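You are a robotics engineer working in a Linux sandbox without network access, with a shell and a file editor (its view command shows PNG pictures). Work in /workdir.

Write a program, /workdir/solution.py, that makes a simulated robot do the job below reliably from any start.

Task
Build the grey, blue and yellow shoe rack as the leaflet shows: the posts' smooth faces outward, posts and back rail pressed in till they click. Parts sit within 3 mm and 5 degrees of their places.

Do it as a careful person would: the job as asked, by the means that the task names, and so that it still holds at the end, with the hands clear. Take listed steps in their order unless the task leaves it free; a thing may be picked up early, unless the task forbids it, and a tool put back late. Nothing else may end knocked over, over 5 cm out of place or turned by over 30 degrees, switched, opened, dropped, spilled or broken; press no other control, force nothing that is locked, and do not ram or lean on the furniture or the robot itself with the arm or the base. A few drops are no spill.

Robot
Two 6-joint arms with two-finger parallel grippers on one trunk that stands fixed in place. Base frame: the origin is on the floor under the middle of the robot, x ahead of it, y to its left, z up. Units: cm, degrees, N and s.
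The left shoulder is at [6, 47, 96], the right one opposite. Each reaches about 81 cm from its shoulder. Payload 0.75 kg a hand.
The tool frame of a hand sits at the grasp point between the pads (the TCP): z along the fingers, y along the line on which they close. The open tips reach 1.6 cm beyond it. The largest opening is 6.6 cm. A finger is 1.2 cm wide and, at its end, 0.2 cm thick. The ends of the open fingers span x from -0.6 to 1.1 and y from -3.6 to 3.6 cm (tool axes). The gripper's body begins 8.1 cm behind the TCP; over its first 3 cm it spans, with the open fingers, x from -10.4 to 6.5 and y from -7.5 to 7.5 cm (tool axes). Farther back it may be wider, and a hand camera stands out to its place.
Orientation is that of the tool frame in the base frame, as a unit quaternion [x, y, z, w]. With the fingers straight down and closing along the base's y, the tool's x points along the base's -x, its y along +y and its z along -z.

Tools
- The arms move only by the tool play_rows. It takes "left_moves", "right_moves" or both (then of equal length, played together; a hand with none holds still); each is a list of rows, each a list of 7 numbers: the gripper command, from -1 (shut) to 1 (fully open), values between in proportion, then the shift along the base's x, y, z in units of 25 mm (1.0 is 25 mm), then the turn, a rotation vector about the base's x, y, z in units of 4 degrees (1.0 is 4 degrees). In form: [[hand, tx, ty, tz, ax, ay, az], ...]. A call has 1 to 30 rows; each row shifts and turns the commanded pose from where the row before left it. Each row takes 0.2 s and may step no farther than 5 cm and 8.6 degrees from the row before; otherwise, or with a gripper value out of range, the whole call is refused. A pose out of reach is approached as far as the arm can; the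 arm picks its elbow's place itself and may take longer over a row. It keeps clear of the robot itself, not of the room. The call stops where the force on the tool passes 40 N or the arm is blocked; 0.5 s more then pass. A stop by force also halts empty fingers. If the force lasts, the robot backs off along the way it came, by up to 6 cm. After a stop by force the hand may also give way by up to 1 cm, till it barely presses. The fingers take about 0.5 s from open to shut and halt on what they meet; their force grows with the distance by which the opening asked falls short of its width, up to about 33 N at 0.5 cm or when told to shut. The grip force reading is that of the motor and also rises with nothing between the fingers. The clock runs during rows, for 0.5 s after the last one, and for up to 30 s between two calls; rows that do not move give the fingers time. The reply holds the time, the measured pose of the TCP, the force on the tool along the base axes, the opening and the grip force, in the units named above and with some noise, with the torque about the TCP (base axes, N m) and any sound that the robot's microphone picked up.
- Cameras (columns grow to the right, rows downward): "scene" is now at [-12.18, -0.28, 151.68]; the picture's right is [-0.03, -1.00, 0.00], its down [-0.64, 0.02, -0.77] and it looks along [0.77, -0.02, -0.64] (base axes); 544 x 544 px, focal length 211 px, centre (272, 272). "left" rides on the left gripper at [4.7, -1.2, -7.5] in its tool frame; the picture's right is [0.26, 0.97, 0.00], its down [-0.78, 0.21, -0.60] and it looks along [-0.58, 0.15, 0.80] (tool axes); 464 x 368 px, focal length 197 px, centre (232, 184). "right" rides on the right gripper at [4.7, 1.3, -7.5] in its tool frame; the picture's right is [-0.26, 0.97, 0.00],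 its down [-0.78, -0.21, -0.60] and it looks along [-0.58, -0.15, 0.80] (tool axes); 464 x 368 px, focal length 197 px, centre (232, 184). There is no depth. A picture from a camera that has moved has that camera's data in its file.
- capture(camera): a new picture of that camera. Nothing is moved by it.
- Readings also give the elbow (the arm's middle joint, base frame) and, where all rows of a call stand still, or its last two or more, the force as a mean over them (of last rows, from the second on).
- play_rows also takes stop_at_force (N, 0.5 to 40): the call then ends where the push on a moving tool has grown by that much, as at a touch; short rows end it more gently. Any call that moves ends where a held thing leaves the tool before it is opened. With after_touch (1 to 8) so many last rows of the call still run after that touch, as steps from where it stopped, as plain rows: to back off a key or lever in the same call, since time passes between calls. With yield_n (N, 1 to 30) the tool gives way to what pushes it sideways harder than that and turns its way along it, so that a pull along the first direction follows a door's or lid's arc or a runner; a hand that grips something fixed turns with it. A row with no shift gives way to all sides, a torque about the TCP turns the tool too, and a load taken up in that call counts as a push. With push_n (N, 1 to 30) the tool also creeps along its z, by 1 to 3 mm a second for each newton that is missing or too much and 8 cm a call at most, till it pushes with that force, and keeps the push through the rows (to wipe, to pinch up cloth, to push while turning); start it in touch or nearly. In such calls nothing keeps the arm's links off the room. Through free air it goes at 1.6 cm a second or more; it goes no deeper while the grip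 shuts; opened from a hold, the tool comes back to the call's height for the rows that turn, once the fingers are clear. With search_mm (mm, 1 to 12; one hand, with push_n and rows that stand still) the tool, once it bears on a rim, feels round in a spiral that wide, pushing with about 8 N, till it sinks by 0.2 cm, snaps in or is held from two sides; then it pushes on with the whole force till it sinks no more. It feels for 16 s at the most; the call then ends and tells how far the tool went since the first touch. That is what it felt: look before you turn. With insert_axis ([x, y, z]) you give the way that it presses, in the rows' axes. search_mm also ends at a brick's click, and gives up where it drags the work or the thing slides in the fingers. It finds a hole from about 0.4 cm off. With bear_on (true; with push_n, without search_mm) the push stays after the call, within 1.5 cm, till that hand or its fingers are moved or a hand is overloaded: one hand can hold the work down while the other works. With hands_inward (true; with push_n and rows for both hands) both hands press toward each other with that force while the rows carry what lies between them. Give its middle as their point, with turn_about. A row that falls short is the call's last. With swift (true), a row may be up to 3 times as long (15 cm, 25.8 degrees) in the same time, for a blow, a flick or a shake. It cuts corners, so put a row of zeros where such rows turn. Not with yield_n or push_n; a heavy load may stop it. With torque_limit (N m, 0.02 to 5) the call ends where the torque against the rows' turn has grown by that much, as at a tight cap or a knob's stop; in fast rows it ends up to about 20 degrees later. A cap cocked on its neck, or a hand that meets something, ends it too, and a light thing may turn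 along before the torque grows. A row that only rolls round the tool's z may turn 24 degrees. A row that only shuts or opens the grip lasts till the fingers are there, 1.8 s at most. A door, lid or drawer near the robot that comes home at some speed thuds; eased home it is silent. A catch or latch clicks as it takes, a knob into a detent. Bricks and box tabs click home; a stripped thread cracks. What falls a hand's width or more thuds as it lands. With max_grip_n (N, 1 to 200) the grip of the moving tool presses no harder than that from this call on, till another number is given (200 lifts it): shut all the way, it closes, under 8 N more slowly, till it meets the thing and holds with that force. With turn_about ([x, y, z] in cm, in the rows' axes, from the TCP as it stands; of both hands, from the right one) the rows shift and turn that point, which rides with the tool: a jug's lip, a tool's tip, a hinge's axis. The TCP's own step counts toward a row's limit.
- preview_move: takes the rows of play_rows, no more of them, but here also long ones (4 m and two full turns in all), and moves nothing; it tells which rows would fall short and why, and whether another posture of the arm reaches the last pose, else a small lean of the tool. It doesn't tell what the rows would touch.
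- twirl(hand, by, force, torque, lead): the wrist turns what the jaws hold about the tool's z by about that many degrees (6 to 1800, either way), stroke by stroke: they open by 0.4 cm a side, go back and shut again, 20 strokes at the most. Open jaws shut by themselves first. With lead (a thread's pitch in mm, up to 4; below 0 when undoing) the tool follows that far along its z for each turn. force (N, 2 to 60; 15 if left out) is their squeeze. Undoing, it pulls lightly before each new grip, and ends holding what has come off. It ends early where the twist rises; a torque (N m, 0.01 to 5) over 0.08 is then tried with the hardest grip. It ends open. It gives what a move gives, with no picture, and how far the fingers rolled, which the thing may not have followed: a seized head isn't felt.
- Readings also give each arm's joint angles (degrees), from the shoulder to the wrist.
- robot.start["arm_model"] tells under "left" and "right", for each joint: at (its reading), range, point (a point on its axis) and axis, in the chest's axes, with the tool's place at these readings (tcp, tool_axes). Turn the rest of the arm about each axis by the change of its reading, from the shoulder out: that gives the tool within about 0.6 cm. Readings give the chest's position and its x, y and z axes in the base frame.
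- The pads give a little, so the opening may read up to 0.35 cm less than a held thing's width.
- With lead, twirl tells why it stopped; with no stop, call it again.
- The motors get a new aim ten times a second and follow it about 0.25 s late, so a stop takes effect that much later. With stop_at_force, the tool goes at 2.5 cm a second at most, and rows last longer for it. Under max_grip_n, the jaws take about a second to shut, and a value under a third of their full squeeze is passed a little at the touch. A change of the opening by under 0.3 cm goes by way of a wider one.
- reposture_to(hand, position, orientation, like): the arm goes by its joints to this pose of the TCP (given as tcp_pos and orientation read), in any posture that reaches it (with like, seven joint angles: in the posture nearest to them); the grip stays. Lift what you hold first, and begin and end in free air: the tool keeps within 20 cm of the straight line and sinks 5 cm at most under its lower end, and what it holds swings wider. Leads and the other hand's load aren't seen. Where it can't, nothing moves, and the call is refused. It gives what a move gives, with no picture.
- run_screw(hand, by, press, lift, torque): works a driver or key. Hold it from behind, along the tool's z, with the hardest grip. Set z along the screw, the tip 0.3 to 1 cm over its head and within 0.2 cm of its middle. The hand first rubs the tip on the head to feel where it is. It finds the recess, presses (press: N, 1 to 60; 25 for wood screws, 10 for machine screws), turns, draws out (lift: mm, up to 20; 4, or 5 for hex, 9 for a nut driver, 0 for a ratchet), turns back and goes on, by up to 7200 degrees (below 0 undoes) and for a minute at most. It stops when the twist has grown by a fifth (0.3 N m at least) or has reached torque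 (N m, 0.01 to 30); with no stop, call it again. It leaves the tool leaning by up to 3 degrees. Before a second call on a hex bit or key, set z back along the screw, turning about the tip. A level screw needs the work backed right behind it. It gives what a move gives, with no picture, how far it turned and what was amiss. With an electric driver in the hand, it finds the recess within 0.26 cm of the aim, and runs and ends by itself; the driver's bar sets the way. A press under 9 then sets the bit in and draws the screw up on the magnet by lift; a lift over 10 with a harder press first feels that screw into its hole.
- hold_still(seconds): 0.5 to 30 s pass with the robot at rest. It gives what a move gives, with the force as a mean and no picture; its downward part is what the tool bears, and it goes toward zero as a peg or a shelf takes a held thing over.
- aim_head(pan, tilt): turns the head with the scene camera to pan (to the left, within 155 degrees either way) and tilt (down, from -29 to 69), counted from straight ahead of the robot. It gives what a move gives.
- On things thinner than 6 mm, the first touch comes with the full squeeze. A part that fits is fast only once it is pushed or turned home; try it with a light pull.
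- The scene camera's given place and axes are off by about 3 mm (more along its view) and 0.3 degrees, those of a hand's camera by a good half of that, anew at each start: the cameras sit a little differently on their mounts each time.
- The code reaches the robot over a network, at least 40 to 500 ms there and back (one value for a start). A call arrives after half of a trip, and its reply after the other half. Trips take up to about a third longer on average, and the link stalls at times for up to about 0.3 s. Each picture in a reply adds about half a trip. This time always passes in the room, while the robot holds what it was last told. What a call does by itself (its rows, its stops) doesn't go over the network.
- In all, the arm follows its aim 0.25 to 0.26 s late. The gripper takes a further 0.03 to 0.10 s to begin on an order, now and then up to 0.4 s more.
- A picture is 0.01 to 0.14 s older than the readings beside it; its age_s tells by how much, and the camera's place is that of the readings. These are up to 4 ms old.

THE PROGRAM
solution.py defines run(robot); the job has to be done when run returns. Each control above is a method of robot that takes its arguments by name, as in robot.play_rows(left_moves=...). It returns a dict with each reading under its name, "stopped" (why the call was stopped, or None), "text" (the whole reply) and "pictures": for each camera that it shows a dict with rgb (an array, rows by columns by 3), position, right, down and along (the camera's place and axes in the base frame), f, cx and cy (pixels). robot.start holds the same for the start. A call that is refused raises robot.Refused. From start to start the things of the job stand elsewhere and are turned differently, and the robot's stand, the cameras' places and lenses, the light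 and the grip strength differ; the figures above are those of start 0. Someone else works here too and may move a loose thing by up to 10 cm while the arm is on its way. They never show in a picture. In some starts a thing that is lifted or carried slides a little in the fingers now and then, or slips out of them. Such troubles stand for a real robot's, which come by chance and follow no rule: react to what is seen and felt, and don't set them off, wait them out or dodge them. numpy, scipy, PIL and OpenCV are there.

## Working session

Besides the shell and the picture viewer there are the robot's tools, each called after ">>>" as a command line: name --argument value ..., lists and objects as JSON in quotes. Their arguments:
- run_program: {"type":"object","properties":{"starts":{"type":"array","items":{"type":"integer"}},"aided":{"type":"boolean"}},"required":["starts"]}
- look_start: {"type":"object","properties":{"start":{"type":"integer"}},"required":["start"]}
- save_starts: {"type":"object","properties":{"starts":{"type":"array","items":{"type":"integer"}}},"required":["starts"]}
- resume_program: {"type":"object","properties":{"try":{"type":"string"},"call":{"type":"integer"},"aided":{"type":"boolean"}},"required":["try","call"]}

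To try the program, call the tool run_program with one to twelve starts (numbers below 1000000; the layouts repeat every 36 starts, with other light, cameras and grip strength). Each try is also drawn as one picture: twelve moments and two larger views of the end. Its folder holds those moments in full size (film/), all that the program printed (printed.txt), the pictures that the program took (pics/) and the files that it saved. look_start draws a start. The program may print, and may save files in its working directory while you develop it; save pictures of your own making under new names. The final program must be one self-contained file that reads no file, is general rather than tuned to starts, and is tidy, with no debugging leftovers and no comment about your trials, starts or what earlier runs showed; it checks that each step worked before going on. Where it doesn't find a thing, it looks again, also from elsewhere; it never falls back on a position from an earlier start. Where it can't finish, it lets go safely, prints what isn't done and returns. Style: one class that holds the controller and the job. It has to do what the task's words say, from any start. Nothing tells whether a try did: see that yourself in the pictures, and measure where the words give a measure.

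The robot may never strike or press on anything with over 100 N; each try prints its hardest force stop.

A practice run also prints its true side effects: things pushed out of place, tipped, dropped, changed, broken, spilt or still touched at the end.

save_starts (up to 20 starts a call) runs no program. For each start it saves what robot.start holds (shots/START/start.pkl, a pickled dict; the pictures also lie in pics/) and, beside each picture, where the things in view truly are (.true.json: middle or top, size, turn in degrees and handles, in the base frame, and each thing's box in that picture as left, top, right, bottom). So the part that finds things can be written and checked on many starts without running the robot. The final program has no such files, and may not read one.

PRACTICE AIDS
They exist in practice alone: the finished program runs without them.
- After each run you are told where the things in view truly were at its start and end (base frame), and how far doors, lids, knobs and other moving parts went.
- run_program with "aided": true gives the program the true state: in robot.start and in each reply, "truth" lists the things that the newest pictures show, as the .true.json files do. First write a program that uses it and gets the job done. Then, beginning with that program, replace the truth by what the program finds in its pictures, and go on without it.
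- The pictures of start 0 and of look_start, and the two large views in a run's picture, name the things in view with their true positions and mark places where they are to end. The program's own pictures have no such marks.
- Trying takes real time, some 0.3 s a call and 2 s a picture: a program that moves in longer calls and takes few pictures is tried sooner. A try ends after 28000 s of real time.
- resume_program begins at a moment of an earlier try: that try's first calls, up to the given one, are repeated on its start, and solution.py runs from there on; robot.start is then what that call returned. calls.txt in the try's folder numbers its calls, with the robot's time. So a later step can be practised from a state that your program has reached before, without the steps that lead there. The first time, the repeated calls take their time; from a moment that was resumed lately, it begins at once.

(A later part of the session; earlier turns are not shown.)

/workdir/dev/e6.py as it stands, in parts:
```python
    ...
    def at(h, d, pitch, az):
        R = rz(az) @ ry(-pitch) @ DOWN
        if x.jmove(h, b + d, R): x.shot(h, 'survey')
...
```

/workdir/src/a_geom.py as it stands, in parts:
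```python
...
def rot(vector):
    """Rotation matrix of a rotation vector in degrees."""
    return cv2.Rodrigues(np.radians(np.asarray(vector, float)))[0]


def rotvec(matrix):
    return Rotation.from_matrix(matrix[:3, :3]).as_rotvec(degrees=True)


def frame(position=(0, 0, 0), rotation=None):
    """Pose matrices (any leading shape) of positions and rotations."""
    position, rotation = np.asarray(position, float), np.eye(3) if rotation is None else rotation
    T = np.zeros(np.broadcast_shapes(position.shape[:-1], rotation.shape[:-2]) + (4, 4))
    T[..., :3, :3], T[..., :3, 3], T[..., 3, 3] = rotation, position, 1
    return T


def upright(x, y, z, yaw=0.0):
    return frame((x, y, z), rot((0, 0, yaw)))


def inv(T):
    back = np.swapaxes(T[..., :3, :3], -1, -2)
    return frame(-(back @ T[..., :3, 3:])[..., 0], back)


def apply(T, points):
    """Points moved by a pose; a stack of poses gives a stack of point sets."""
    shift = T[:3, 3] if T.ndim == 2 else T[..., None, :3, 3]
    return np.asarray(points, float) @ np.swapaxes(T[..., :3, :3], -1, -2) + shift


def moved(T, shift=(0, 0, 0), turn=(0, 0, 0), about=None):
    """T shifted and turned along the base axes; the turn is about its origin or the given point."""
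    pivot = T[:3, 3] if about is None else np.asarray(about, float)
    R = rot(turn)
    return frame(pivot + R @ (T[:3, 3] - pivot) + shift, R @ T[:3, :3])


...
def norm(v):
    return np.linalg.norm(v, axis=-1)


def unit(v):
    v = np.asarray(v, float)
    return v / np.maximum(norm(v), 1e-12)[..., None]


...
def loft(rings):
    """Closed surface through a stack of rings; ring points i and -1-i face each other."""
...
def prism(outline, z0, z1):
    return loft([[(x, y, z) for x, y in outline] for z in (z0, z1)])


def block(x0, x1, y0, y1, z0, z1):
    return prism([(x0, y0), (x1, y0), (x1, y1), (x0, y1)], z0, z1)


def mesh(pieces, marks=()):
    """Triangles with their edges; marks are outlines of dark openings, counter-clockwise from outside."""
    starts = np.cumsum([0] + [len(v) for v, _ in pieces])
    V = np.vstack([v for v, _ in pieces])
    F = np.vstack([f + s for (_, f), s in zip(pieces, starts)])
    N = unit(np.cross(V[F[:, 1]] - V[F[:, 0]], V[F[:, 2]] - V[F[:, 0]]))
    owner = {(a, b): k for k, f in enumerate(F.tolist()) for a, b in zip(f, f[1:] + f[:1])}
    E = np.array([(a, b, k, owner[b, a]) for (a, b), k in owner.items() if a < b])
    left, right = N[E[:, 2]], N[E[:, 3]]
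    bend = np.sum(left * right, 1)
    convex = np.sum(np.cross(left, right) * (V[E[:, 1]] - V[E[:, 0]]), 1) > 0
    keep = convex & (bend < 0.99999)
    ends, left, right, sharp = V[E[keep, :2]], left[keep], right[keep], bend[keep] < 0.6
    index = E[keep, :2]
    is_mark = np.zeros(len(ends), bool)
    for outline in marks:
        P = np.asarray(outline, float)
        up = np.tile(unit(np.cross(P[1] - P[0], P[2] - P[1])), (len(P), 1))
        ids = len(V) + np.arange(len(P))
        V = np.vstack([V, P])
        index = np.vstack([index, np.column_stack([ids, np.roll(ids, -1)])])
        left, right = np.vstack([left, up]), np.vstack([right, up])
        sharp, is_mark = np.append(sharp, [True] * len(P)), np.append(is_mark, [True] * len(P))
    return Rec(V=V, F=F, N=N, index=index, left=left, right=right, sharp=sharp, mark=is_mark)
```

```bash
cd /workdir; cat > src/b_see.py <<'E'


# ---------------------------------------------------------------- pictures

def ramp(value, low, high):
    return np.clip((value - low) / (high - low), 0, 1)


def make_view(picture, grey):
    """A picture prepared for fitting; grey is the plastic's colour as this camera sees it."""
    rgb = picture['rgb'].astype(np.float32)
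    axes = np.linalg.svd(np.column_stack([picture['right'], picture['down'], picture['along']]))
    view = Rec(rgb=rgb, image=np.sqrt(rgb / 255), f=picture['f'], centre=np.array([picture['cx'], picture['cy']]) - 0.5,
               T=frame(picture['position'], axes[0] @ axes[2]), size=np.array(rgb.shape[1::-1]),
               free=np.ones(rgb.shape[:2], np.float32), screens=[])
    paint(view, grey)
    return view


def paint(view, grey):
    """Work out for every pixel how well it matches each of the kit's colours."""
    red, green, blue = (np.log(cv2.GaussianBlur(view.rgb, (0, 0), 0.7) + 3) - np.log(grey + 3)).transpose(2, 0, 1)
    cool, fresh = blue - red, 2 * green - red - blue
    is_blue = ramp(cool, 0.25, 0.5)
    is_yellow = ramp(-cool, 0.65, 0.95) * ramp(fresh, 0.3, 0.5)
    is_grey = ramp(cool - 0.15 * green, -0.12, -0.03) * (1 - is_blue) * ramp(-fresh, -0.5, -0.3) * ramp(green, -2.0, -1.5)
    is_wood = ramp(-cool, 0.25, 0.36) * (1 - is_yellow) * ramp(green, -1.0, -0.7) * ramp(fresh, -0.1, 0.0)
    dark = ramp(cv2.dilate(green, np.ones((9, 9))) - green, 0.2, 0.6)
    colours = {'blue': is_blue, 'yellow': is_yellow, 'grey': is_grey, 'wood': is_wood, 'hole': dark}
    view.colours = {name: value.astype(np.float32) for name, value in colours.items()}
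    view.cache = {}


def blurred(view, name, scale):
    """A colour map, or the stack of edge maps for eight directions, smoothed over so many pixels."""
    if (name, scale) not in view.cache:
        if name != 'edges':
            maps = cv2.GaussianBlur(view.colours[name] * view.free, (0, 0), scale)
        elif scale:
            maps = cv2.GaussianBlur(blurred(view, name, 0), (0, 0), scale) * (1 + scale) ** 0.7
        else:
            smooth = cv2.GaussianBlur(view.image, (0, 0), 0.8)
            gx, gy = cv2.Sobel(smooth, -1, 1, 0) / 8, cv2.Sobel(smooth, -1, 0, 1) / 8
            xx, xy, yy = [np.einsum('ijk,ijk->ij', a, b) for a, b in ((gx, gx), (gx, gy), (gy, gy))]
            strength = np.sqrt(xx + yy)
            thin = strength / (0.012 + cv2.dilate(strength, np.ones((5, 5))))
            weight = thin ** 2 * view.free / np.maximum(np.hypot(xx - yy, 2 * xy), 1e-9)
            angle = np.arange(8) * np.pi / 4
            turns = np.array([np.cos(angle), np.sin(angle)], np.float32)
            maps = np.maximum(np.dstack([(xx - yy) * weight, 2 * xy * weight]) @ turns, 0) ** 2
        view.cache[name, scale] = maps
    return view.cache[name, scale]


def pixels(view, points):
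    """Picture coordinates of points given in the camera's frame."""
    return points[..., :2] / np.maximum(points[..., 2:], 0.05) * view.f + view.centre


def lookup(image, uv):
    shape = uv.shape[:-1]
    if not uv.size:
        return np.zeros(shape + image.shape[2:], np.float32)
    grid = np.clip(uv, -9, 9999).astype(np.float32).reshape(-1, shape[-1], 2)
    return cv2.remap(image, grid, None, cv2.INTER_LINEAR, borderMode=cv2.BORDER_REPLICATE).reshape(shape + image.shape[2:])


def inside(view, uv, margin=4):
    return np.all((uv > margin) & (uv < view.size - 1 - margin), -1)


def select(samples, keep):
    return Rec(**{name: value[keep] for name, value in vars(samples).items()})


def depth_at(view, shape, T, uv):
    """Depth of a mesh (at pose T in the base frame) along the rays through the pixels; inf where they miss it."""
    depth = np.full(len(uv), np.inf)
    T = inv(view.T) @ T
    X, some = apply(T, shape.V), np.arange(len(uv))
    if X[:, 2].min() > 0.5:
        corners = pixels(view, X)
        some = np.flatnonzero(np.all((uv >= corners.min(0)) & (uv <= corners.max(0)), 1))
    if not len(some) or X[:, 2].max() < 0:
        return depth
    tri, normal = X[shape.F], shape.N @ T[:3, :3].T
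    offset = np.sum(normal * tri[:, 0], 1)
    keep = (offset < 0) & (tri[:, :, 2].max(1) > 0)
    tri, normal, offset = tri[keep], normal[keep], offset[keep]
    rays = np.column_stack([(uv[some] - view.centre) / view.f, np.ones(len(some))]).astype(np.float32)
    sides = np.cross(np.roll(tri, -1, 1), tri).astype(np.float32)
    i, k = np.nonzero((rays @ sides[:, 0].T >= 0) & (rays @ sides[:, 1].T >= 0) & (rays @ sides[:, 2].T >= 0))
    np.minimum.at(depth, some[i], offset[k] / np.minimum(np.sum(rays[i] * normal[k], 1), -1e-9))
    return depth


def in_sight(view, X, uv, skip=None):
    """Which points (in the camera's frame, at the pixels uv) no other known thing hides."""
    seen = inside(view, uv) & (X[:, 2] > 2) & (lookup(view.free, uv) > 0.9)
    for owner, shape, T in view.screens:
        if owner is not skip or owner is None:
            some = np.flatnonzero(seen)
            seen[some] = depth_at(view, shape, T, uv[some]) > X[some, 2] - 0.4
    return seen


RIM, CREASE, HOLE = range(3)


def outline(view, body, T, spacing):
    """Points along those edges of a body at pose T that the view shows."""
    shape, C = body.shape, inv(view.T) @ T
    eye = inv(C)[:3, 3]
    A, B = shape.V[shape.index[:, 0]], shape.V[shape.index[:, 1]]
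    front_l, front_r = np.sum((eye - A) * shape.left, 1) > 0, np.sum((eye - A) * shape.right, 1) > 0
    rim = front_l != front_r
    a, b = apply(C, A), apply(C, B)
    edges = np.flatnonzero((rim | (shape.sharp & front_l)) & (np.maximum(a[:, 2], b[:, 2]) > 2))
    a, b = a[edges], b[edges]
    length = norm(np.cross(b - a, unit(a + b))) * view.f / np.maximum((a[:, 2] + b[:, 2]) / 2, 5)
    length *= np.where(shape.mark[edges], max(1.0, spacing / 1.5), 1)
    count = np.diff(np.floor(np.r_[0, np.cumsum(length)] / spacing + 0.5)).astype(int)
    edge = np.repeat(edges, count)
    t = (np.arange(count.sum()) - np.repeat(np.cumsum(count) - count, count) + 0.5) / np.repeat(count, count)
    samples = Rec(point=A[edge] + t[:, None] * (B - A)[edge], edge=edge, t=t,
                  along=unit(B - A)[edge] * np.where(front_l[edge], 1, -1)[:, None],
                  kind=np.where(shape.mark[edge], HOLE, np.where(rim[edge], RIM, CREASE)))
    X, uv, normal, _ = placed(view, T, samples, np.zeros(3))
    seen = in_sight(view, X, uv + 2 * normal, body) & inside(view, uv) & (lookup(view.free, uv - 2 * normal) > 0.9)
    some = np.flatnonzero(seen)
    beside = uv + 0.3 * normal * (samples.kind == RIM)[:, None]
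    seen[some] = depth_at(view, shape, T, beside[some]) > X[some, 2] * 0.99 - 0.1
    return select(samples, seen)


def placed(view, T, samples, pivot):
    """Camera coordinates, pixels and outward normals of outline points, and how the points move along
    those normals as the body shifts (cm) and turns (degrees) about the pivot."""
    C = inv(view.T) @ T
    X = apply(C, samples.point)
    uv = pixels(view, X)
    tangent = unit(pixels(view, X + 0.01 * samples.along @ C[:3, :3].T) - uv)
    normal = np.column_stack([-tangent[:, 1], tangent[:, 0]])
    depth = np.maximum(X[:, 2:], 0.5)
    pull = np.column_stack([normal, -np.sum(normal * X[:, :2], 1) / depth[:, 0]]) * view.f / depth @ view.T[:3, :3].T
    return X, uv, normal, np.hstack([pull, np.radians(np.cross(apply(T, samples.point) - pivot, pull))])


def measure(view, colour, kind, uv, normal, reach):
    """Offset along the normal to the best edge within reach of each point, and the trust put in it."""
    offsets = np.arange(-reach - 2, reach + 2.01, 0.5)
    line, aside = uv[:, None] + offsets[:, None] * normal[:, None], normal[:, None, ::-1] * (1, -1)
    middle, flank_a, flank_b = (lookup(view.image, line + k * aside) for k in (0, 1, -1))
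    profile = (middle + flank_a + flank_b) / 3
    step = profile[:, 2:] - profile[:, :-2]
    strength = norm(step)
    peak = (strength[:, 3:-3] >= strength[:, 4:-2]) & (strength[:, 3:-3] >= strength[:, 2:-4])
    match = lookup(view.colours[colour], line)
    fitting = np.where((kind == RIM)[:, None], 0.35 + 0.65 * match[:, :-8] * (1 - 0.5 * match[:, 8:]), 0.7)
    fitting = np.where((kind == HOLE)[:, None], step[:, 3:-3].sum(-1) > 0, fitting)
    skew = norm(flank_a - flank_b)[:, 4:-4] / 2
    value = ramp(strength[:, 3:-3] - skew, 0.008, 0.05) * peak * fitting
    k = (value * np.exp(-(offsets[4:-4] / reach) ** 2)).argmax(1)
    i = np.arange(len(k))
    a, b, c = strength[i, k + 2], strength[i, k + 3], strength[i, k + 4]
    return offsets[k + 4] + np.clip(0.25 * (a - c) / np.minimum(a - 2 * b + c, -1e-6), -0.3, 0.3), value[i, k]


def stirred(T, twists, pivot):
    """Poses that come of T by twists (shift in cm, turn in degrees about the pivot, base axes)."""
    R = Rotation.from_rotvec(twists[..., 3:], degrees=True).as_matrix()
    return frame(pivot + twists[..., :3] + R @ (T[:3, 3] - pivot), R @ T[:3, :3])


def twist_to(T, goal, pivot):
    R = goal[:3, :3] @ T[:3, :3].T
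    return np.r_[goal[:3, 3] - pivot - R @ (T[:3, 3] - pivot), rotvec(R)]


def search(views, body, T, cov, rng, count=2500):
    """The pose within the spread cov about T whose outline and colour match the views best."""
    pivot = apply(T, body.shape.middle)
    sets, slopes = [], []
    for view in views:
        samples = outline(view, body, T, 3)
        keep = np.flatnonzero(samples.kind != CREASE)
        samples = select(samples, rng.permutation(keep)[:180 // min(len(views), 2)])
        if len(samples.kind) >= 8:
            _, _, normal, slope = placed(view, T, samples, pivot)
            sets.append((view, samples, normal))
            slopes.append(slope)
    if not sets:
        return T
    slope = np.vstack(slopes)
    sight, prior = slope.T @ slope / len(slope), np.linalg.inv(cov)
    blur = np.sqrt(np.trace(sight @ cov))
    cloud = rng.normal(size=(count, 6)) @ np.linalg.cholesky(cov).T * rng.uniform(0.5, 1.5, (count, 1))
    cloud[0] = 0
    for scale in [s for s in (6, 4, 3, 2, 1.4, 1, 1) if s <= max(blur / 2.2, 1)]:
        poses = stirred(T, cloud, pivot)
        score = -0.004 * np.sum(cloud @ prior * cloud, 1)
        for view, samples, normal in sets:
            C = (inv(view.T) @ poses).astype(np.float32)
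            X = samples.point.astype(np.float32) @ np.swapaxes(C[:, :3, :3], 1, 2) + C[:, None, :3, 3]
            uv = np.clip(pixels(view, X), 0, view.size - 1).astype(np.float32)
            rim, out = samples.kind == RIM, (normal * (scale + 0.6)).astype(np.float32)
            colour = blurred(view, body.colour, 0.7 * scale)
            score += (lookup(colour, uv[:, rim] - out[rim]) - 0.8 * lookup(colour, uv[:, rim] + out[rim])).sum(1) / len(slope)
            score += 1.5 * lookup(blurred(view, 'hole', scale), uv[:, ~rim]).sum(1) / len(slope)
            turn = np.round(np.arctan2(normal[:, 1], normal[:, 0]) * 8 / np.pi).astype(int) % 8
            cell = (uv + 0.5).astype(np.int32)
            score += 1.5 * blurred(view, 'edges', 0.8 * scale)[cell[..., 1], cell[..., 0], turn].sum(1) / len(slope)
        best = cloud[np.argsort(-score)[:20]]
        step = np.linalg.cholesky(np.linalg.inv(3 * prior + 5 * sight / scale ** 2))
        cloud = np.vstack([best, np.repeat(best, 45, 0) + rng.normal(size=(900, 6)) @ step.T * rng.uniform(0.3, 1.6, (900, 1))])
    return stirred(T, best[0], pivot)


def refine(views, body, T, expected, cov, reaches=(3, 2.5, 2, 1.5)):
    """Least-squares fit of the outline to the views' edges, starting at T, with the prior (expected, cov).
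    Gives the pose, what the pictures alone know of it, and the share of the outline that found its edge."""
    pivot, prior = apply(expected, body.shape.middle), np.linalg.inv(cov)
    sets = [(view, outline(view, body, T, 2.5)) for view in views]
    sets = [(view, samples) for view, samples in sets if len(samples.kind) >= 8]
    if not sets:
        return Rec(T=T, info=np.zeros((6, 6)), support=0.0, count=0)
    kind = np.concatenate([samples.kind for _, samples in sets])
    for reach in reaches:
        rows = []
        for view, samples in sets:
            _, uv, normal, slope = placed(view, T, samples, pivot)
            rows.append((slope, *measure(view, body.colour, samples.kind, uv, normal, reach)))
        slope, offset, trust = map(np.concatenate, zip(*rows))
        start, change = twist_to(expected, T, pivot), np.zeros(6)
        # Neighbouring points err alike, so a long outline counts for less than its number of points.
        base = trust * np.where(kind == CREASE, 0.3, 1) / (0.7 + 0.004 * trust.sum())
        for _ in range(4):
            weight = base / (1 + ((offset - slope @ change) / (0.4 * reach)) ** 2) ** 2
            info = (slope * weight[:, None]).T @ slope
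            change = np.linalg.solve(info + prior, slope.T @ (weight * offset) - prior @ start)
        T = stirred(T, change, pivot)
    hit = (np.abs(offset - slope @ change) < 1) * ramp(trust, 0, 0.3)
    main = kind != CREASE
    return Rec(T=T, info=info, support=hit[main].sum() / max(main.sum(), 1), count=main.sum())
E
python3 - <<'E'
s=open('/workdir/src/a_geom.py').read()
s=s.replace("return Rec(V=V, F=F, N=N, index=index, left=left, right=right, sharp=sharp, mark=is_mark)","return Rec(V=V, F=F, N=N, index=index, left=left, right=right, sharp=sharp, mark=is_mark,\n               middle=(V.min(0) + V.max(0)) / 2)")
open('/workdir/src/a_geom.py','w').write(s)
E
cat > dev/shapes.py <<'E'
def bend(along, depth, radius):
    along, depth = np.broadcast_arrays(np.asarray(along, float), depth)
    if not radius: return np.stack([-depth, along], -1)
    angle = np.clip(along / radius, -np.pi / 4, np.pi / 4)
    extra, r = along - angle * radius, radius - depth
    return np.stack([r * np.cos(angle) - extra * np.sin(angle) - radius, r * np.sin(angle) + extra * np.cos(angle)], -1)
def slot(along, half, d0, d1, radius):
    a = bend(along, np.array([d0, d0, d1, d1]), radius); t = unit(bend(along + 1e-4, 0.0, radius) - bend(along - 1e-4, 0., radius))
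    return a + np.outer([-1, 1, 1, -1], t) * half
KZ = np.array([0, 0.012, 0.035, 0.07, 0.11, 0.16, 0.25, 0.45, 0.62, 0.74, 0.82, 0.88, 0.93, 0.965, 0.988, 1.0])
def post(P):
    R = P.get('R', 0); corner = R > 0
    H, t = P['H'], P['t']
    W = [P['w0'], P['w0']] + [P['w%d' % i] for i in range(2, 14)] + [P['w15'], P['w15']]
    rings = []
    for z, w in zip(KZ * H, W):
        s = np.array([-w, w])
        if corner:
            q = min(R * np.pi / 4, w - 0.05); s = np.r_[-w, np.linspace(-q, q, 7), w]
        rings.append(np.column_stack([np.vstack([bend(s, 0., R), bend(s, t, R)[::-1]]), np.full(2 * len(s), z)]))
    pieces = [loft(rings)]
    for sg in (-1, 1): pieces.append(prism(slot(sg * P['ps'], P['pw'], P['pd0'], P['pd1'], R), -P['pl'], 0))
    for s in ([0] if corner else [-P['ts'], 0, P['ts']]): pieces.append(prism(slot(s, P['tw'], P['td0'], P['td1'], R), H, 15.9 - P['pl']))
    return mesh(pieces)
SIDE = dict(H=13.13, t=0.76, pl=1.45, ps=1.55, pw=0.556, pd0=0.31, pd1=0.68, ts=3.12, tw=0.55, td0=0.28, td1=0.62, w0=3.28, w15=3.78,
            **{'w%d' % i: w for i, w in zip(range(2, 14), [2.69,2.21,1.92,1.67,1.58,1.54,1.59,1.75,2.03,2.38,2.93,3.36])})
CORNER = dict(R=2.72, H=13.13, t=0.744, pl=1.45, ps=2.15, pw=0.55, pd0=0.3, pd1=0.66, tw=0.6, td0=0.28, td1=0.62, w0=3.08, w15=3.63,
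            **{'w%d' % i: w for i, w in zip(range(2, 14), [2.70,2.37,2.20,2.07,2.03,2.02,2.04,2.11,2.20,2.38,2.73,3.19])})
def corner_site(a, b, R, sx):
    k = R * (1 - np.sqrt(0.5)); return upright(sx * (a - k), b - k, 0, 90 - 45 * sx)
def on(T, xy, z=0): return apply(T, np.column_stack([xy, np.full(len(xy), z)]))
def rounded(a, b, R, inset, n=7):
    c = on(corner_site(a, b, R, 1), bend(np.linspace(-1, 1, n) * R * np.pi / 4, inset, R))[:, :2]
    return np.vstack([c, (c * (-1, 1))[::-1], -c, (c * (1, -1))[::-1]])
def shelf(P):
    a, b, R = P['a'], P['b'], P['R']
    rings = [np.column_stack([rounded(a, b, R, i), np.full(28, z)]) for z, i in ((-1.7, -P['si']), (-P['sz'], -P['si']), (0, 0.))]
    marks = []
    for sx in (1, -1):
        for s in (-1, 1):
            marks.append(on(corner_site(a, b, R, sx), slot(s * P['cs'], P['cw'], P['d0'], P['d1'], R)))
            marks.append(on(upright(sx * a, P['hy'], 0, 90 - 90 * sx), slot(s * P['hs'], P['hw'], P['d0'], P['d1'], 0)))
    return mesh([loft(rings)], marks)
SHELF = dict(a=12.52, b=13.02, R=2.72, sz=0.3, si=0.08, cs=2.15, cw=0.63, d0=0.24, d1=0.75, hy=-5.51, hs=1.556, hw=0.624)
def rail(P):
    a, R = P['a'], P['R']; b = 0.0
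    def ring(z, end):
        s = np.r_[-end, np.linspace(-1, 1, 7) * R * np.pi / 4]
        half = [on(corner_site(a, 0, R, 1), bend(s, d, R), z) for d in (0., P['t'])]
        return np.vstack([np.vstack([h, (h * (-1, 1, 1))[::-1]])[::k] for h, k in zip(half, (1, -1))])
    pieces = [loft([ring(0, P['e0']), ring(P['z1'], P['e1']), ring(P['z2'], P['e2']), ring(P['H'], P['e3'])])]
    for sx in (1, -1):
        for s in (-1, 1): pieces.append(prism(on(corner_site(a, 0, R, sx), slot(s * P['ps'], P['pw'], P['pd0'], P['pd1'], R))[:, :2], -P['pl'], 0))
    return mesh(pieces)
RAIL = dict(a=12.52, R=2.72, t=0.74, e0=3.1, e1=3.1, e2=3.1, e3=3.0, z1=1.5, z2=3.5, H=4.52, ps=2.15, pw=0.55, pd0=0.3, pd1=0.66, pl=1.45)
def board(P):
    pieces = [block(-17, 17, -44, 44, -0.9, 0)]
    for i in (0, 1):
        for j in (0, 1):
            x, y = P['sx'] + 11 * i, P['sy'] + 9 * j; pieces.append(block(x - P['sa'], x + P['sa'], y - P['sb'], y + P['sb'], 0, P['sh']))
            x, y = P['cx'] + 11 * i, P['cy'] - 9 * j; pieces.append(block(x - P['ca'], x + P['ca'], y - P['cb'], y + P['cb'], 0, P['sh']))
    for c in (P['by'], P['yy']):
        for s in (-1, 1):
            y = sorted([c + s * P['g0'], c + s * P['g1']]); pieces.append(block(P['hx'] - P['ha'], P['hx'] + P['ha'], y[0], y[1], 0, P['hh']))
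    for s in (-1, 1):
        x = sorted([P['rx'] + s * P['r0'], P['rx'] + s * P['r1']]); pieces.append(block(x[0], x[1], P['ry'] - P['ra'], P['ry'] + P['ra'], 0, P['rh']))
    return mesh(pieces)
BOARD = dict(sx=-10.5, sy=21.4, sa=3.5, sb=2.5, sh=1.7, cx=-11.2, cy=-20.8, ca=3.2, cb=3.2, by=40.4, yy=-40.6, g0=1.0, g1=2.5, hx=-4, ha=7, hh=5, rx=10.2, r0=2.1, r1=3.1, ry=-26.5, ra=13, rh=1.5)
FR=[(1.6,-0.45,0.85,0.0,0.25),(-1.0,-1.2,1.45,0.0,1.0),(-4.4,-2.3,2.6,0.2,2.2),(-5.6,-2.5,2.6,0.4,2.4),(-8.1,-1.9,1.9,0.5,2.4)]
def fingers(w):
    return mesh([loft([[(x0,s*(w/2+y0),z),(x1,s*(w/2+y0),z),(x1,s*(w/2+y1),z),(x0,s*(w/2+y1),z)] for z,x0,x1,y0,y1 in FR]) for s in (1,-1)])
E
cat > dev/fitshape.py <<'E'
import pickle,sys,time,glob
exec(open('src/a_geom.py').read()); exec(open('src/b_see.py').read()); exec(open('dev/shapes.py').read())
np.set_printoptions(precision=2,suppress=True,linewidth=170)
rng=np.random.default_rng(0)
def tool(r,h): return frame(r[h+'_tcp_pos'],Rotation.from_quat(r[h+'_orientation']).as_matrix())
def mkview(l,grey=None):
    p=l[2]['pictures'][l[1]]; rgb=p['rgb']
    if grey is None:
        im=rgb.astype(np.float32); d=im[(im.max(2)<80)&(im.max(2)>20)].mean(0)+3; d=d/d[1]
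        grey=165*d*(np.exp([-.04,0,.04]) if l[1]=='scene' else np.exp([-.12,0,.14]))
    v=make_view(p,grey); v.cam=l[1]
    if l[1]!='scene':
        F=fingers(l[3][l[1]+'_width']); X=apply(inv(v.T)@tool(l[3],l[1]),F.V); m=np.zeros(rgb.shape[:2],np.uint8)
        for f in F.F:
            if X[f,2].min()>0.3: cv2.fillConvexPoly(m,np.round(pixels(v,X[f])).astype(np.int32),1)
        dark=(cv2.GaussianBlur(v.rgb,(0,0),1).max(2)<0.5*grey.max()).astype(np.uint8)
        near=cv2.dilate(m,np.ones((25,25),np.uint8))
        m=cv2.dilate(cv2.erode(m,np.ones((13,13),np.uint8))|(near&dark),np.ones((5,5),np.uint8))
        v.free=1-m.astype(np.float32)
    return v
def B(shape,colour): return Rec(shape=shape,colour=colour)
def COV(a,b): return np.diag(np.r_[np.ones(3)*a,np.ones(3)*b]**2)
def fit(views,body,T,cov,count=2500):
    return refine(views,body,search(views,body,T,cov,rng,count),T,cov)
def draw(v,items,sc=1,box=None,gam=0.75):
    im=(255*(v.rgb[:,:,::-1]/255.)**gam).astype(np.uint8)
    im=cv2.resize(im,None,fx=sc,fy=sc,interpolation=cv2.INTER_CUBIC)
    U=[]
    for body,T in items:
        s=outline(v,body,T,1.5 if sc>1.4 else 2); X,uv,n,_=placed(v,T,s,np.zeros(3)); U.append(uv)
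        for p,k in zip(uv,s.kind): cv2.circle(im,tuple(np.round((p+0.5)*sc-0.5).astype(int)),1 if sc>3 else 0,[(0,0,255),(0,255,0),(255,0,255)][k],-1)
    if box:
        U=np.vstack(U); c=(U.min(0)+U.max(0))/2*sc if len(U) else np.zeros(2)
        im=cv2.getRectSubPix(im,box,tuple(float(round(x)) for x in c))
    return np.ascontiguousarray(im if getattr(v,'cam','')=='scene' else im[::-1,::-1])
def bundle(make,P,names,colour,views,Ts,sched=(4,3,3,2,2,2,1.5,1.5,1.5),psig=0.3,crease=0.3,tsig=1.0):
    P=dict(P); P0=dict(P); nv=len(views); m=len(names)
    for r in sched:
        shape=make(P); dV=[(make({**P,k:P[k]+1e-4}).V-shape.V)/1e-4 for k in names]
        Js,rs,ws=[],[],[]
        for j,(v,T) in enumerate(zip(views,Ts)):
            s=outline(v,B(shape,colour),T,2)
            if len(s.kind)<3: continue
            X,uv,n,g=placed(v,T,s,T[:3,3]); d,w=measure(v,colour if isinstance(colour,str) else colour[j],s.kind,uv,n,r); w=w*np.where(s.kind==1,crease,1)
            J=np.zeros((len(d),m+6*nv)); J[:,m+6*j:m+6*j+6]=g
            ia,ib=shape.index[s.edge].T
            for k in range(m): J[:,k]=np.sum(((dV[k][ia]*(1-s.t[:,None])+dV[k][ib]*s.t[:,None])@T[:3,:3].T)*g[:,:3],1)
            Js.append(J);rs.append(d);ws.append(w)
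        J=np.vstack(Js);d=np.concatenate(rs);w0=np.concatenate(ws); x=np.zeros(J.shape[1])
        L=np.r_[np.full(m,1/psig**2),np.tile([1,1,1,.05,.05,.05],nv)/tsig**2]; x0=np.r_[[P0[k]-P[k] for k in names],np.zeros(6*nv)]
        for it in range(6):
            e=d-J@x; w=w0/(1+(e/(0.3*r))**2)**(1 if it<2 else 2)
            A=(J*w[:,None]).T@J+np.diag(L); x=np.linalg.solve(A,(J*w[:,None]).T@d+L*x0)
        for k,nm in enumerate(names): P[nm]+=x[k]
        for j in range(nv): Ts[j]=moved(Ts[j],x[m+6*j:m+6*j+3],x[m+6*j+3:m+6*j+6])
    e=d-J@x; print('rms %.3f inl %.2f'%(np.sqrt(np.sum(w*e*e)/w.sum()),np.mean(np.abs(e[w0>0.3])<0.6)))
    sd=np.sqrt(np.diag(np.linalg.inv(A)))*0.5
    print(' '.join('%s=%.3f(%d)'%(k,P[k],1000*sd[i]) for i,k in enumerate(names)))
    return P
def sheet(ims,cols,path='/tmp/m.png'):
    ims=list(ims)
    while len(ims)%cols: ims.append(np.zeros_like(ims[0]))
    cv2.imwrite(path,np.vstack([np.hstack(ims[i:i+cols]) for i in range(0,len(ims),cols)]))
E
cat > /tmp/f1.py <<'E'
exec(open('dev/fitshape.py').read())
corner=sys.argv[1]=='c'
L=pickle.load(open('runs/010_start%d/log.pkl'%(3 if corner else 5),'rb'))
h='right' if corner else 'left'
DOWN=rot((0,180,0))
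G=inv(frame([34.9,-33,89],rot((0,0,45))@DOWN))@upright(35.5,-33.6,76.5,-45) if corner else inv(frame([35,24.4,89],DOWN))@upright(35,24,76.5,-90)
P=dict(CORNER if corner else SIDE)
views=[];Ts=[]; t=time.time()
for i in range(21):
    l=L[i]; v=mkview(l); Th=tool(l[3],h); v.screens=[(None,fingers(1.0),Th)]
    r=fit([v],B(post(P),'grey'),Th@G,COV(0.9,3)); print('%.2f'%r.support,end=' ')
    views.append(v);Ts.append(r.T)
print(time.time()-t)
P=bundle(post,P,list(P),'grey',views,Ts)
Ts=[fit([v],B(post(P),'grey'),T,COV(0.5,2)).T for v,T in zip(views,Ts)]
P=bundle(post,P,list(P),'grey',views,Ts)
pickle.dump((P,Ts),open('/tmp/fit_%s.pkl'%sys.argv[1],'wb'))
sheet([draw(v,[(B(post(P),'grey'),T)],2,(200,480)) for v,T in list(zip(views,Ts))[::3]]+[draw(v,[(B(post(P),'grey'),T)],2,(200,480)) for v,T in list(zip(views,Ts))[1::3]],7)
E
python3 /tmp/f1.py s;  python3 /tmp/f1.py c
```

```text
0.87 0.93 0.82 0.86 0.89 0.64 0.97 0.95 0.91 0.94 0.94 0.94 0.87 0.82 0.90 0.95 0.99 0.95 0.91 0.98 0.92 6.99617600440979
rms 0.203 inl 0.87
H=13.127(8) t=0.742(4) pl=1.456(5) ps=1.537(3) pw=0.542(3) pd0=0.254(6) pd1=0.633(7) ts=3.089(6) tw=0.552(5) td0=0.218(10) td1=0.609(12) w0=3.292(13) w15=3.773(11) w2=2.643(15) w3=2.179(11) w4=1.913(9) w5=1.632(7) w6=1.551(4) w7=1.507(4) w8=1.558(4) w9=1.706(6) w10=1.994(9) w11=2.347(12) w12=2.793(17) w13=3.228(24)
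rms 0.203 inl 0.87
H=13.129(8) t=0.746(4) pl=1.458(5) ps=1.538(3) pw=0.541(3) pd0=0.255(6) pd1=0.635(7) ts=3.092(6) tw=0.548(5) td0=0.218(10) td1=0.626(11) w0=3.294(13) w15=3.775(11) w2=2.644(15) w3=2.181(11) w4=1.914(9) w5=1.634(7) w6=1.551(4) w7=1.507(4) w8=1.558(4) w9=1.706(6) w10=1.991(9) w11=2.350(12) w12=2.776(16) w13=3.224(25)
0.31 0.47 0.64 0.87 0.92 0.84 0.67 0.95 0.76 0.85 0.79 0.85 0.76 0.70 0.62 0.78 0.81 0.87 0.76 0.74 0.79 7.990220785140991
rms 0.201 inl 0.86
R=2.692(14) H=13.283(35) t=0.704(3) pl=1.448(7) ps=2.117(7) pw=0.585(3) pd0=0.310(4) pd1=0.602(5) tw=0.657(22) td0=0.406(37) td1=0.454(27) w0=2.895(13) w15=3.652(18) w2=2.510(15) w3=2.214(13) w4=2.065(12) w5=1.980(9) w6=1.945(7) w7=1.932(7) w8=1.959(8) w9=2.036(9) w10=2.134(10) w11=2.319(13) w12=2.670(17) w13=3.139(25)
rms 0.196 inl 0.87
R=2.705(12) H=13.329(29) t=0.693(3) pl=1.442(6) ps=2.088(7) pw=0.573(3) pd0=0.312(4) pd1=0.603(5) tw=0.999(19) td0=0.296(20) td1=0.290(22) w0=2.858(12) w15=3.653(18) w2=2.477(14) w3=2.209(11) w4=2.033(11) w5=1.961(8) w6=1.923(7) w7=1.917(6) w8=1.944(7) w9=2.023(8) w10=2.134(9) w11=2.335(11) w12=2.656(17) w13=3.131(25)
```

View /tmp/m.png

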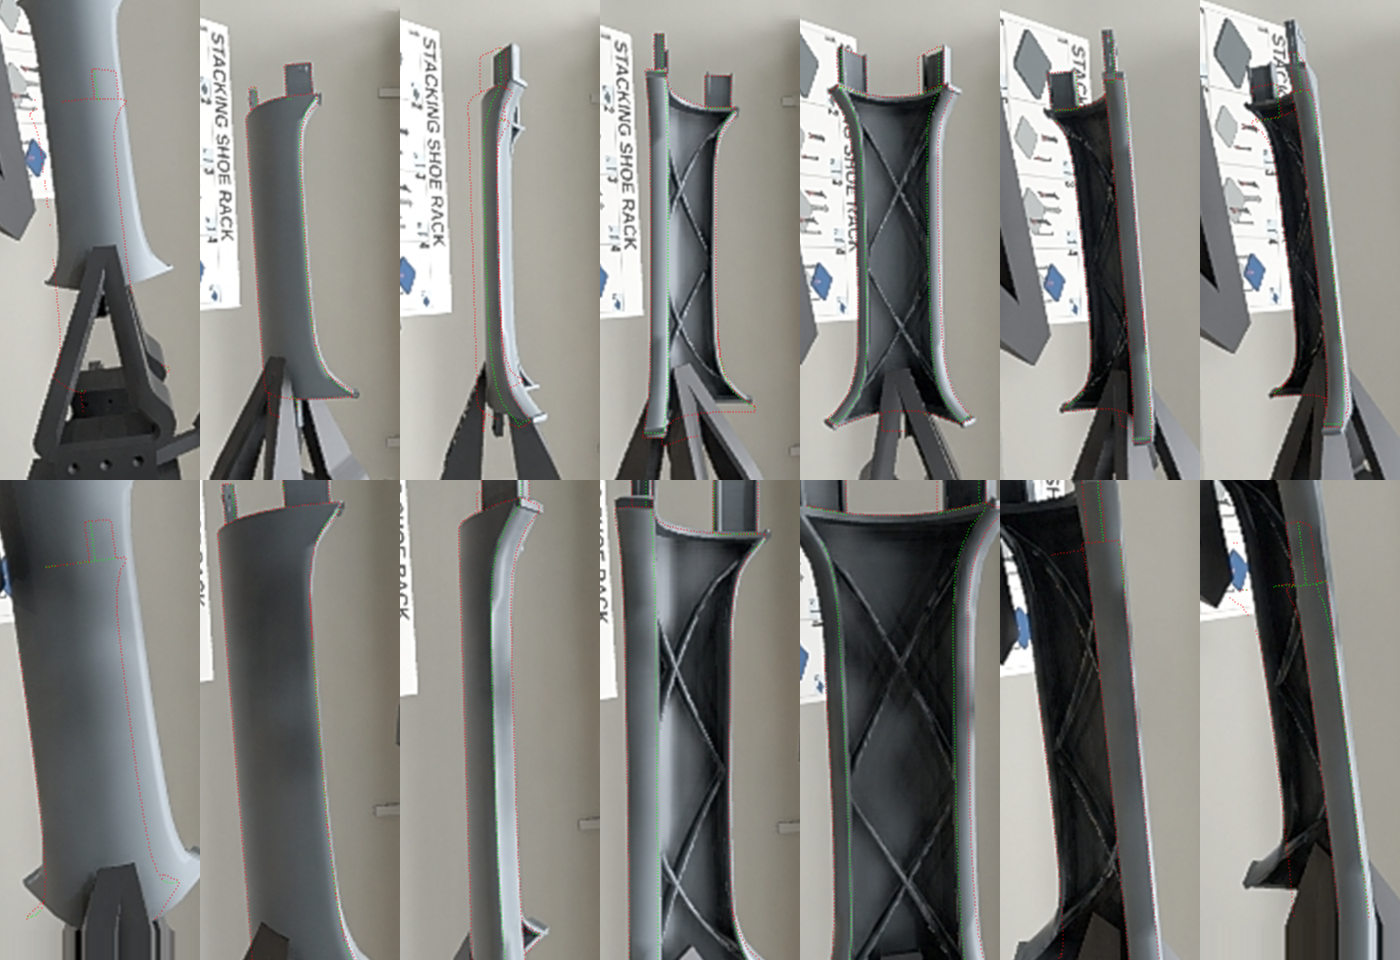

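```bash
cd /workdir; cat > /tmp/f3.py <<'E'
exec(open('dev/fitshape.py').read())
L=pickle.load(open('runs/010_start3/log.pkl','rb'))
P,Ts=pickle.load(open('/tmp/fit_c.pkl','rb'))
Gs=[inv(tool(L[i][3],'right'))@Ts[i] for i in range(21)]
for i in range(21): print(i,Gs[i][:3,3],rotvec(inv(Gs[12])@Gs[i]))
v=mkview(L[12]); v2=mkview(L[6]); v3=mkview(L[0])
ims=[]
for x in (v,v2,v3):
    ims+=[x.rgb[::-1,::-1,::-1].astype(np.uint8),np.dstack([(255*x.colours['grey']*x.free).astype(np.uint8)]*3)[::-1,::-1],(np.clip(blurred(x,'edges',1.0)[...,[0,4,2]],0,1)*255).astype(np.uint8)[::-1,::-1]]
sheet(ims,3)
E
python3 /tmp/f3.py
```

```text
0 [-2.25  0.95 10.39] [ 4.7  -6.61  7.6 ]
1 [-1.47  2.8  12.  ] [ 5.28 -7.03 -7.78]
2 [-1.67 -0.34 15.15] [  4.34 -11.3   -2.36]
3 [-1.29 -1.12 15.16] [-1.11 -9.88 -1.04]
4 [-0.64 -0.82 14.87] [ 1.16 -8.41 -0.01]
5 [-1.25 -1.15 15.28] [-1.23 -9.75 -0.78]
6 [ 0.4  -2.02 14.88] [-9.28 -5.64 -3.88]
7 [-0.12 -0.86 14.99] [-1.38 -6.09 -3.7 ]
8 [ 0.05 -1.56 15.37] [-4.26 -5.56 -4.18]
9 [ 0.74 -1.06 15.16] [ 0.93 -5.72  0.93]
10 [ 0.41 -0.52 14.86] [-2.93 -0.98  0.63]
11 [ 0.76 -1.07 15.24] [-0.4  -3.88  1.32]
12 [ 1.39 -0.24 15.26] [0. 0. 0.]
13 [ 0.7  -0.18 14.94] [-0.2  -0.17 -4.26]
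14 [ 1.51 -0.56 15.44] [-0.25  1.14 -5.77]
15 [ 0.88  1.26 15.02] [ 5.38  2.88 -0.31]
16 [ 0.73  0.46 13.58] [ 1.79  0.43 -0.8 ]
17 [ 1.06  1.13 15.3 ] [3.72 1.79 0.19]
18 [ 1.89  0.85 14.89] [ 4.86  1.87 -1.4 ]
19 [ 1.7  -0.12 11.19] [-4.72 -3.32 -1.41]
20 [ 1.79  0.91 15.01] [ 4.4   1.83 -0.8 ]
```

View /tmp/m.png

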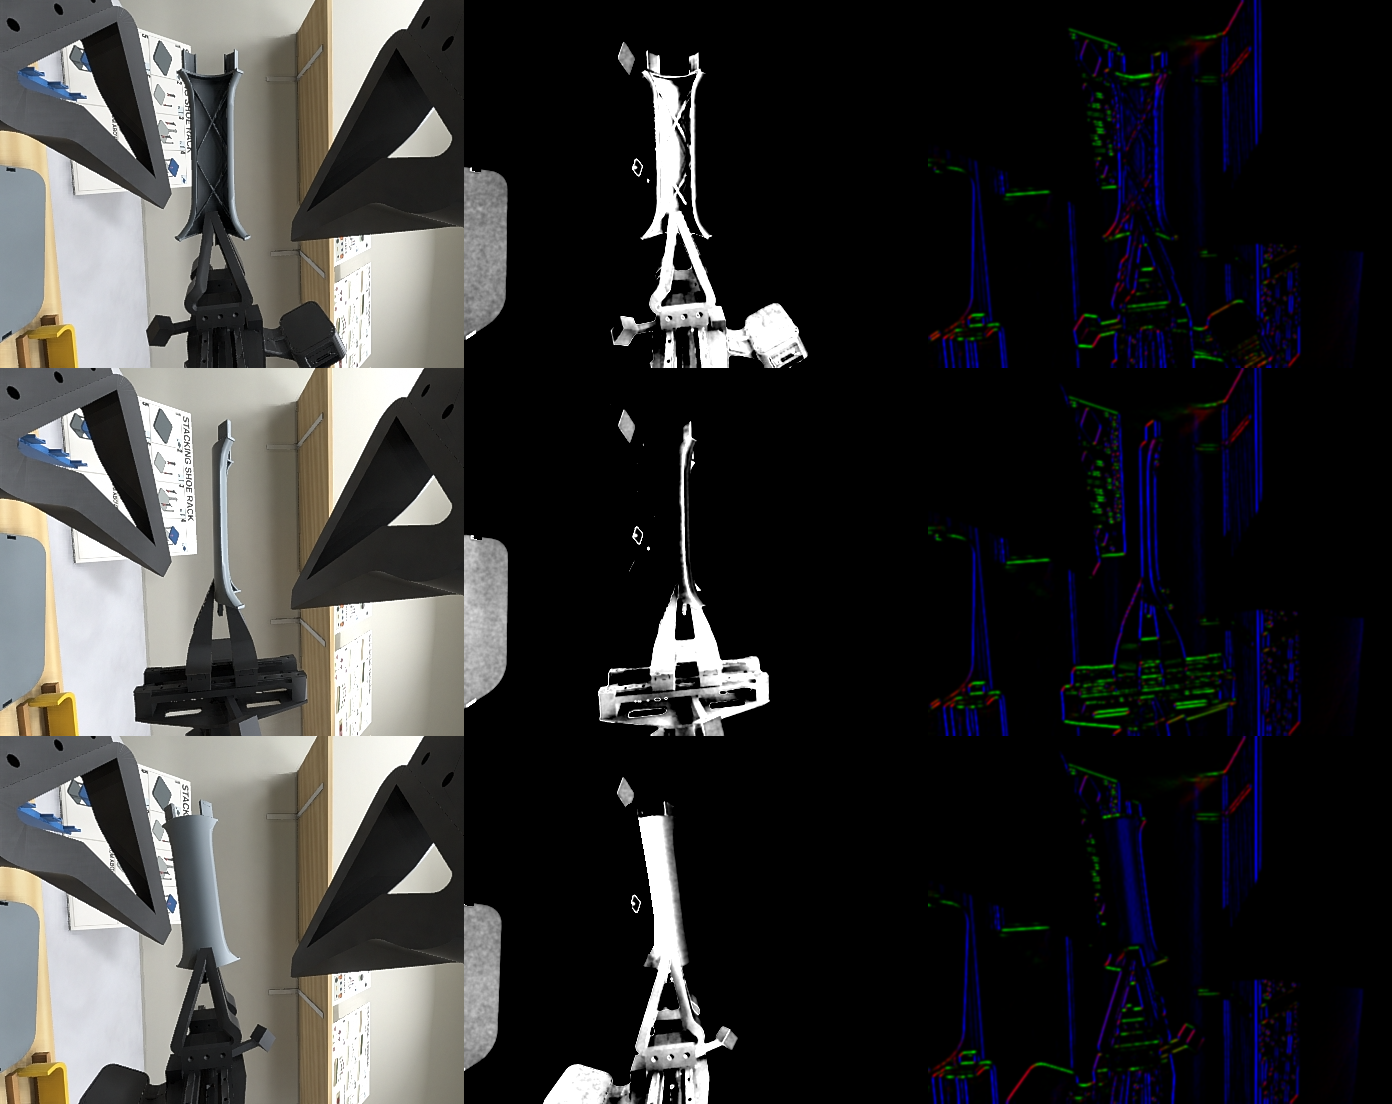

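```bash
cd /workdir; sed -i 's/@upright(35.5,-33.6,76.5,-45) if corner/@upright(35.3,-33.4,73.9,-45) if corner/; s/v=mkview(l); Th/v=mkview(l,np.array([150,163,170.]) if corner else None); Th/' /tmp/f1.py; sed -i 's/ramp(cool - 0.15 \* green, -0.12, -0.03)/ramp(cool - 0.15 * np.maximum(green, -0.4), -0.12, -0.03)/' src/b_see.py; python3 /tmp/f1.py c
```

```text
0.84 0.89 0.81 0.87 0.92 0.84 0.96 0.95 0.96 0.88 0.85 0.84 0.82 0.82 0.74 0.85 0.83 0.79 0.89 0.90 0.90 6.985397100448608
rms 0.196 inl 0.89
R=2.691(11) H=13.062(23) t=0.771(2) pl=1.461(5) ps=2.175(5) pw=0.567(3) pd0=0.307(4) pd1=0.662(4) tw=0.695(22) td0=0.297(17) td1=0.449(24) w0=3.047(9) w15=3.699(11) w2=2.653(13) w3=2.327(10) w4=2.151(8) w5=2.028(8) w6=1.974(6) w7=1.975(5) w8=1.992(6) w9=2.054(7) w10=2.138(7) w11=2.313(9) w12=2.635(12) w13=3.077(18)
rms 0.191 inl 0.90
R=2.678(11) H=13.044(22) t=0.774(2) pl=1.461(5) ps=2.176(5) pw=0.569(3) pd0=0.312(3) pd1=0.666(3) tw=1.036(15) td0=0.317(15) td1=0.329(19) w0=3.045(9) w15=3.786(10) w2=2.641(12) w3=2.311(10) w4=2.139(8) w5=2.022(7) w6=1.972(6) w7=1.971(5) w8=1.989(6) w9=2.052(7) w10=2.140(7) w11=2.314(9) w12=2.624(11) w13=3.065(17)
```

View /tmp/m.png

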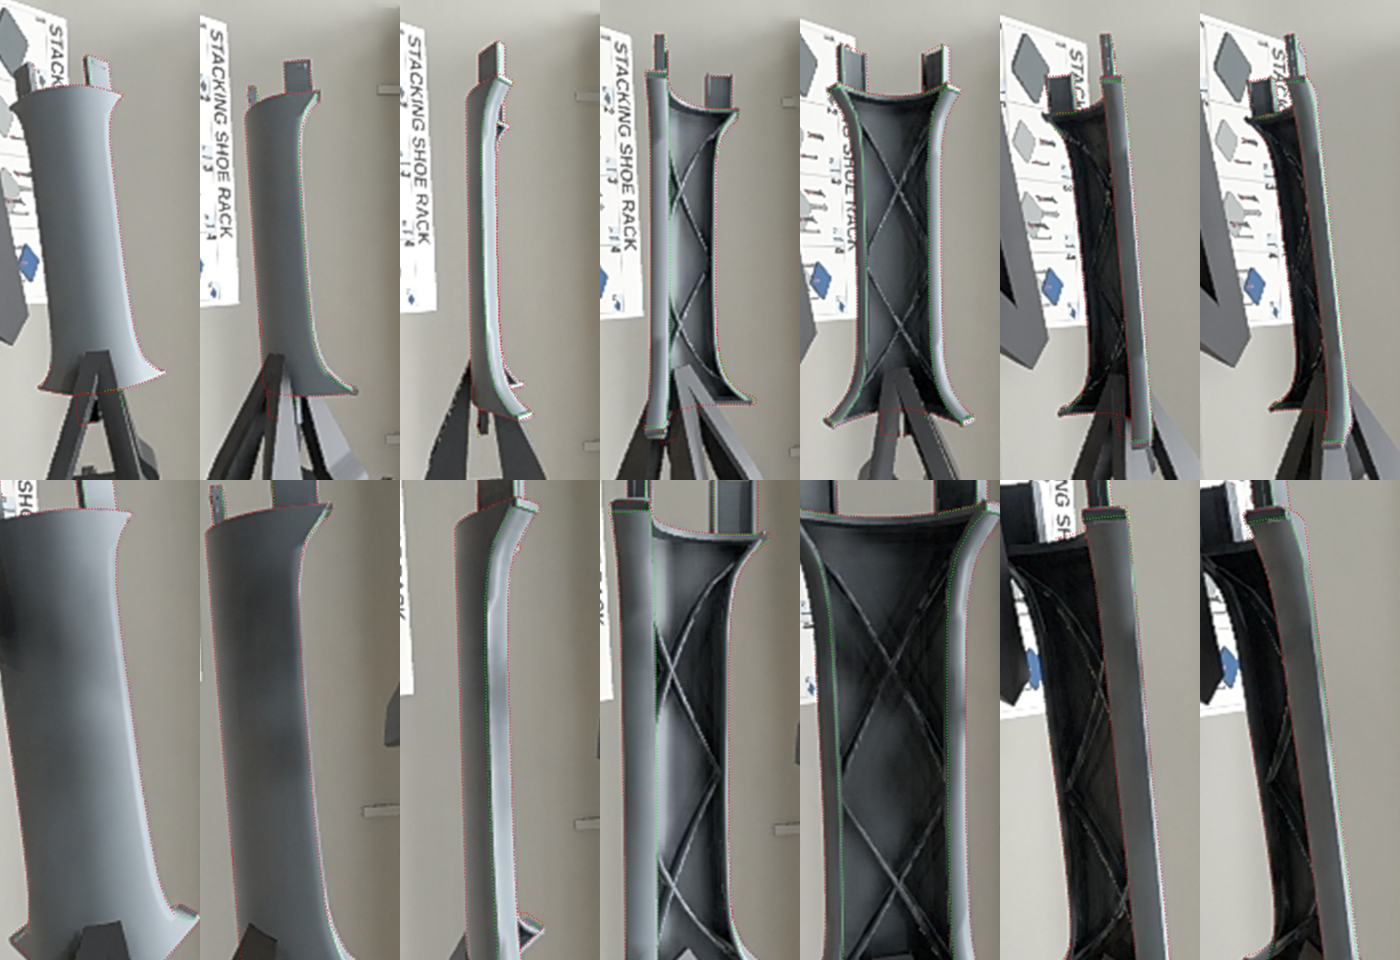

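```bash
cd /workdir; python3 - <<'E'
import pickle,re
s=open('dev/shapes.py').read()
for nm,f,ov in (('SIDE','s',dict(H=13.13)),('CORNER','c',dict(H=13.13,tw=0.6,td0=0.28,td1=0.64,w15=3.7))):
    P=pickle.load(open(f'/tmp/fit_{f}.pkl','rb'))[0]; P.update(ov)
    s+=f"{nm} = {({k:round(float(v),3) for k,v in P.items()})}\n"
open('dev/shapes.py','w').write(s)
E
cat > /tmp/f4.py <<'E'
exec(open('dev/fitshape.py').read())
SH=shelf(SHELF); PS=post(SIDE); PC=post(CORNER)
STAND=np.array([[1,0,0],[0,0,1],[0,-1,0.]])
views=[];Ts=[];items=[]
for run,idx in (('013_start34',(2,3,4)),('013_start3',(1,2,4)),('013_start10',(1,2,3,4)),('013_start0',(1,2,4)),('013_start8',(2,3,4)),('006_start3',(0,1,3,9,10,11))):
    L=pickle.load(open(f'runs/{run}/log.pkl','rb'))
    tr={t['name']:t for l in L for t in l[2].get('truth',[])} if run[:3]=='013' else tr3
    if run=='013_start3': tr3=tr
    b=tr['rack parts board']; W=upright(*b['centre'][:2],74.9,b['yaw']+90)
    for i in idx:
        v=mkview(L[i]); things=[]
        g=tr['grey rack shelf']; things.append((B(SH,'grey'),upright(*g['centre'][:2],76.6,g['yaw'])))
        things.append((B(SH,'blue'),W@frame((-4.1,40.4+.85,13.1),STAND))); things.append((B(SH,'yellow'),W@frame((-4.0,-40.6+.85,13.1),STAND)))
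        things.append((B(board(BOARD),'wood'),W))
        E=np.eye(4)
        # camera pose from one combined mesh
        best=None
        for body,T in things:
            v.screens=[(o,o.shape,To) for o,To in things]
            if best is None:
                if len(outline(v,body,T,3).kind)<40: continue
                r=fit([v],body,T,COV(1,2)); best=r; v.T=T@inv(r.T)@v.T
        body,T=things[-1]
        r=fit([v],body,T,COV(.4,.7)); views.append(v); Ts.append(r.T); print('%.2f/%.2f'%(best.support,r.support),end=' ')
        v.screens=[(o,o.shape,r.T@inv(W)@To) for o,To in things[:-1]]
P=bundle(board,BOARD,list(BOARD),'wood',views,Ts,sched=(7,7,6,6,5,5,4,4,3,3,2,2),crease=0.7,psig=0.5,tsig=0.05)
pickle.dump(P,open('/tmp/fit_b.pkl','wb'))
sheet([draw(views[i],[(B(board(P),'wood'),Ts[i])],1.3) for i in (2,7,8,16,19,20)],3)
E
python3 /tmp/f4.py
```

```text
1.00/0.65 0.98/0.61 0.91/0.46 0.36/0.55 0.99/0.63 1.00/0.68 0.27/0.31 0.96/0.66 0.85/0.50 0.95/0.69 0.29/0.19 0.93/0.57 0.93/0.65 0.54/0.47 0.00/0.54 0.25/0.28 0.96/0.44 0.54/0.46 0.59/0.28 0.96/0.44 0.96/0.66 0.99/0.55 rms 0.276 inl 0.76
sx=-10.453(7) sy=21.393(10) sa=3.598(4) sb=2.970(4) sh=1.482(12) cx=-10.577(6) cy=-20.870(8) ca=3.565(5) cb=2.985(4) by=40.906(14) yy=-41.147(9) g0=1.723(11) g1=2.913(9) hx=-3.945(14) ha=7.022(13) hh=4.562(20) rx=11.184(8) r0=2.146(6) r1=3.082(5) ry=-26.328(43) ra=12.840(42) rh=0.026(14)
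```

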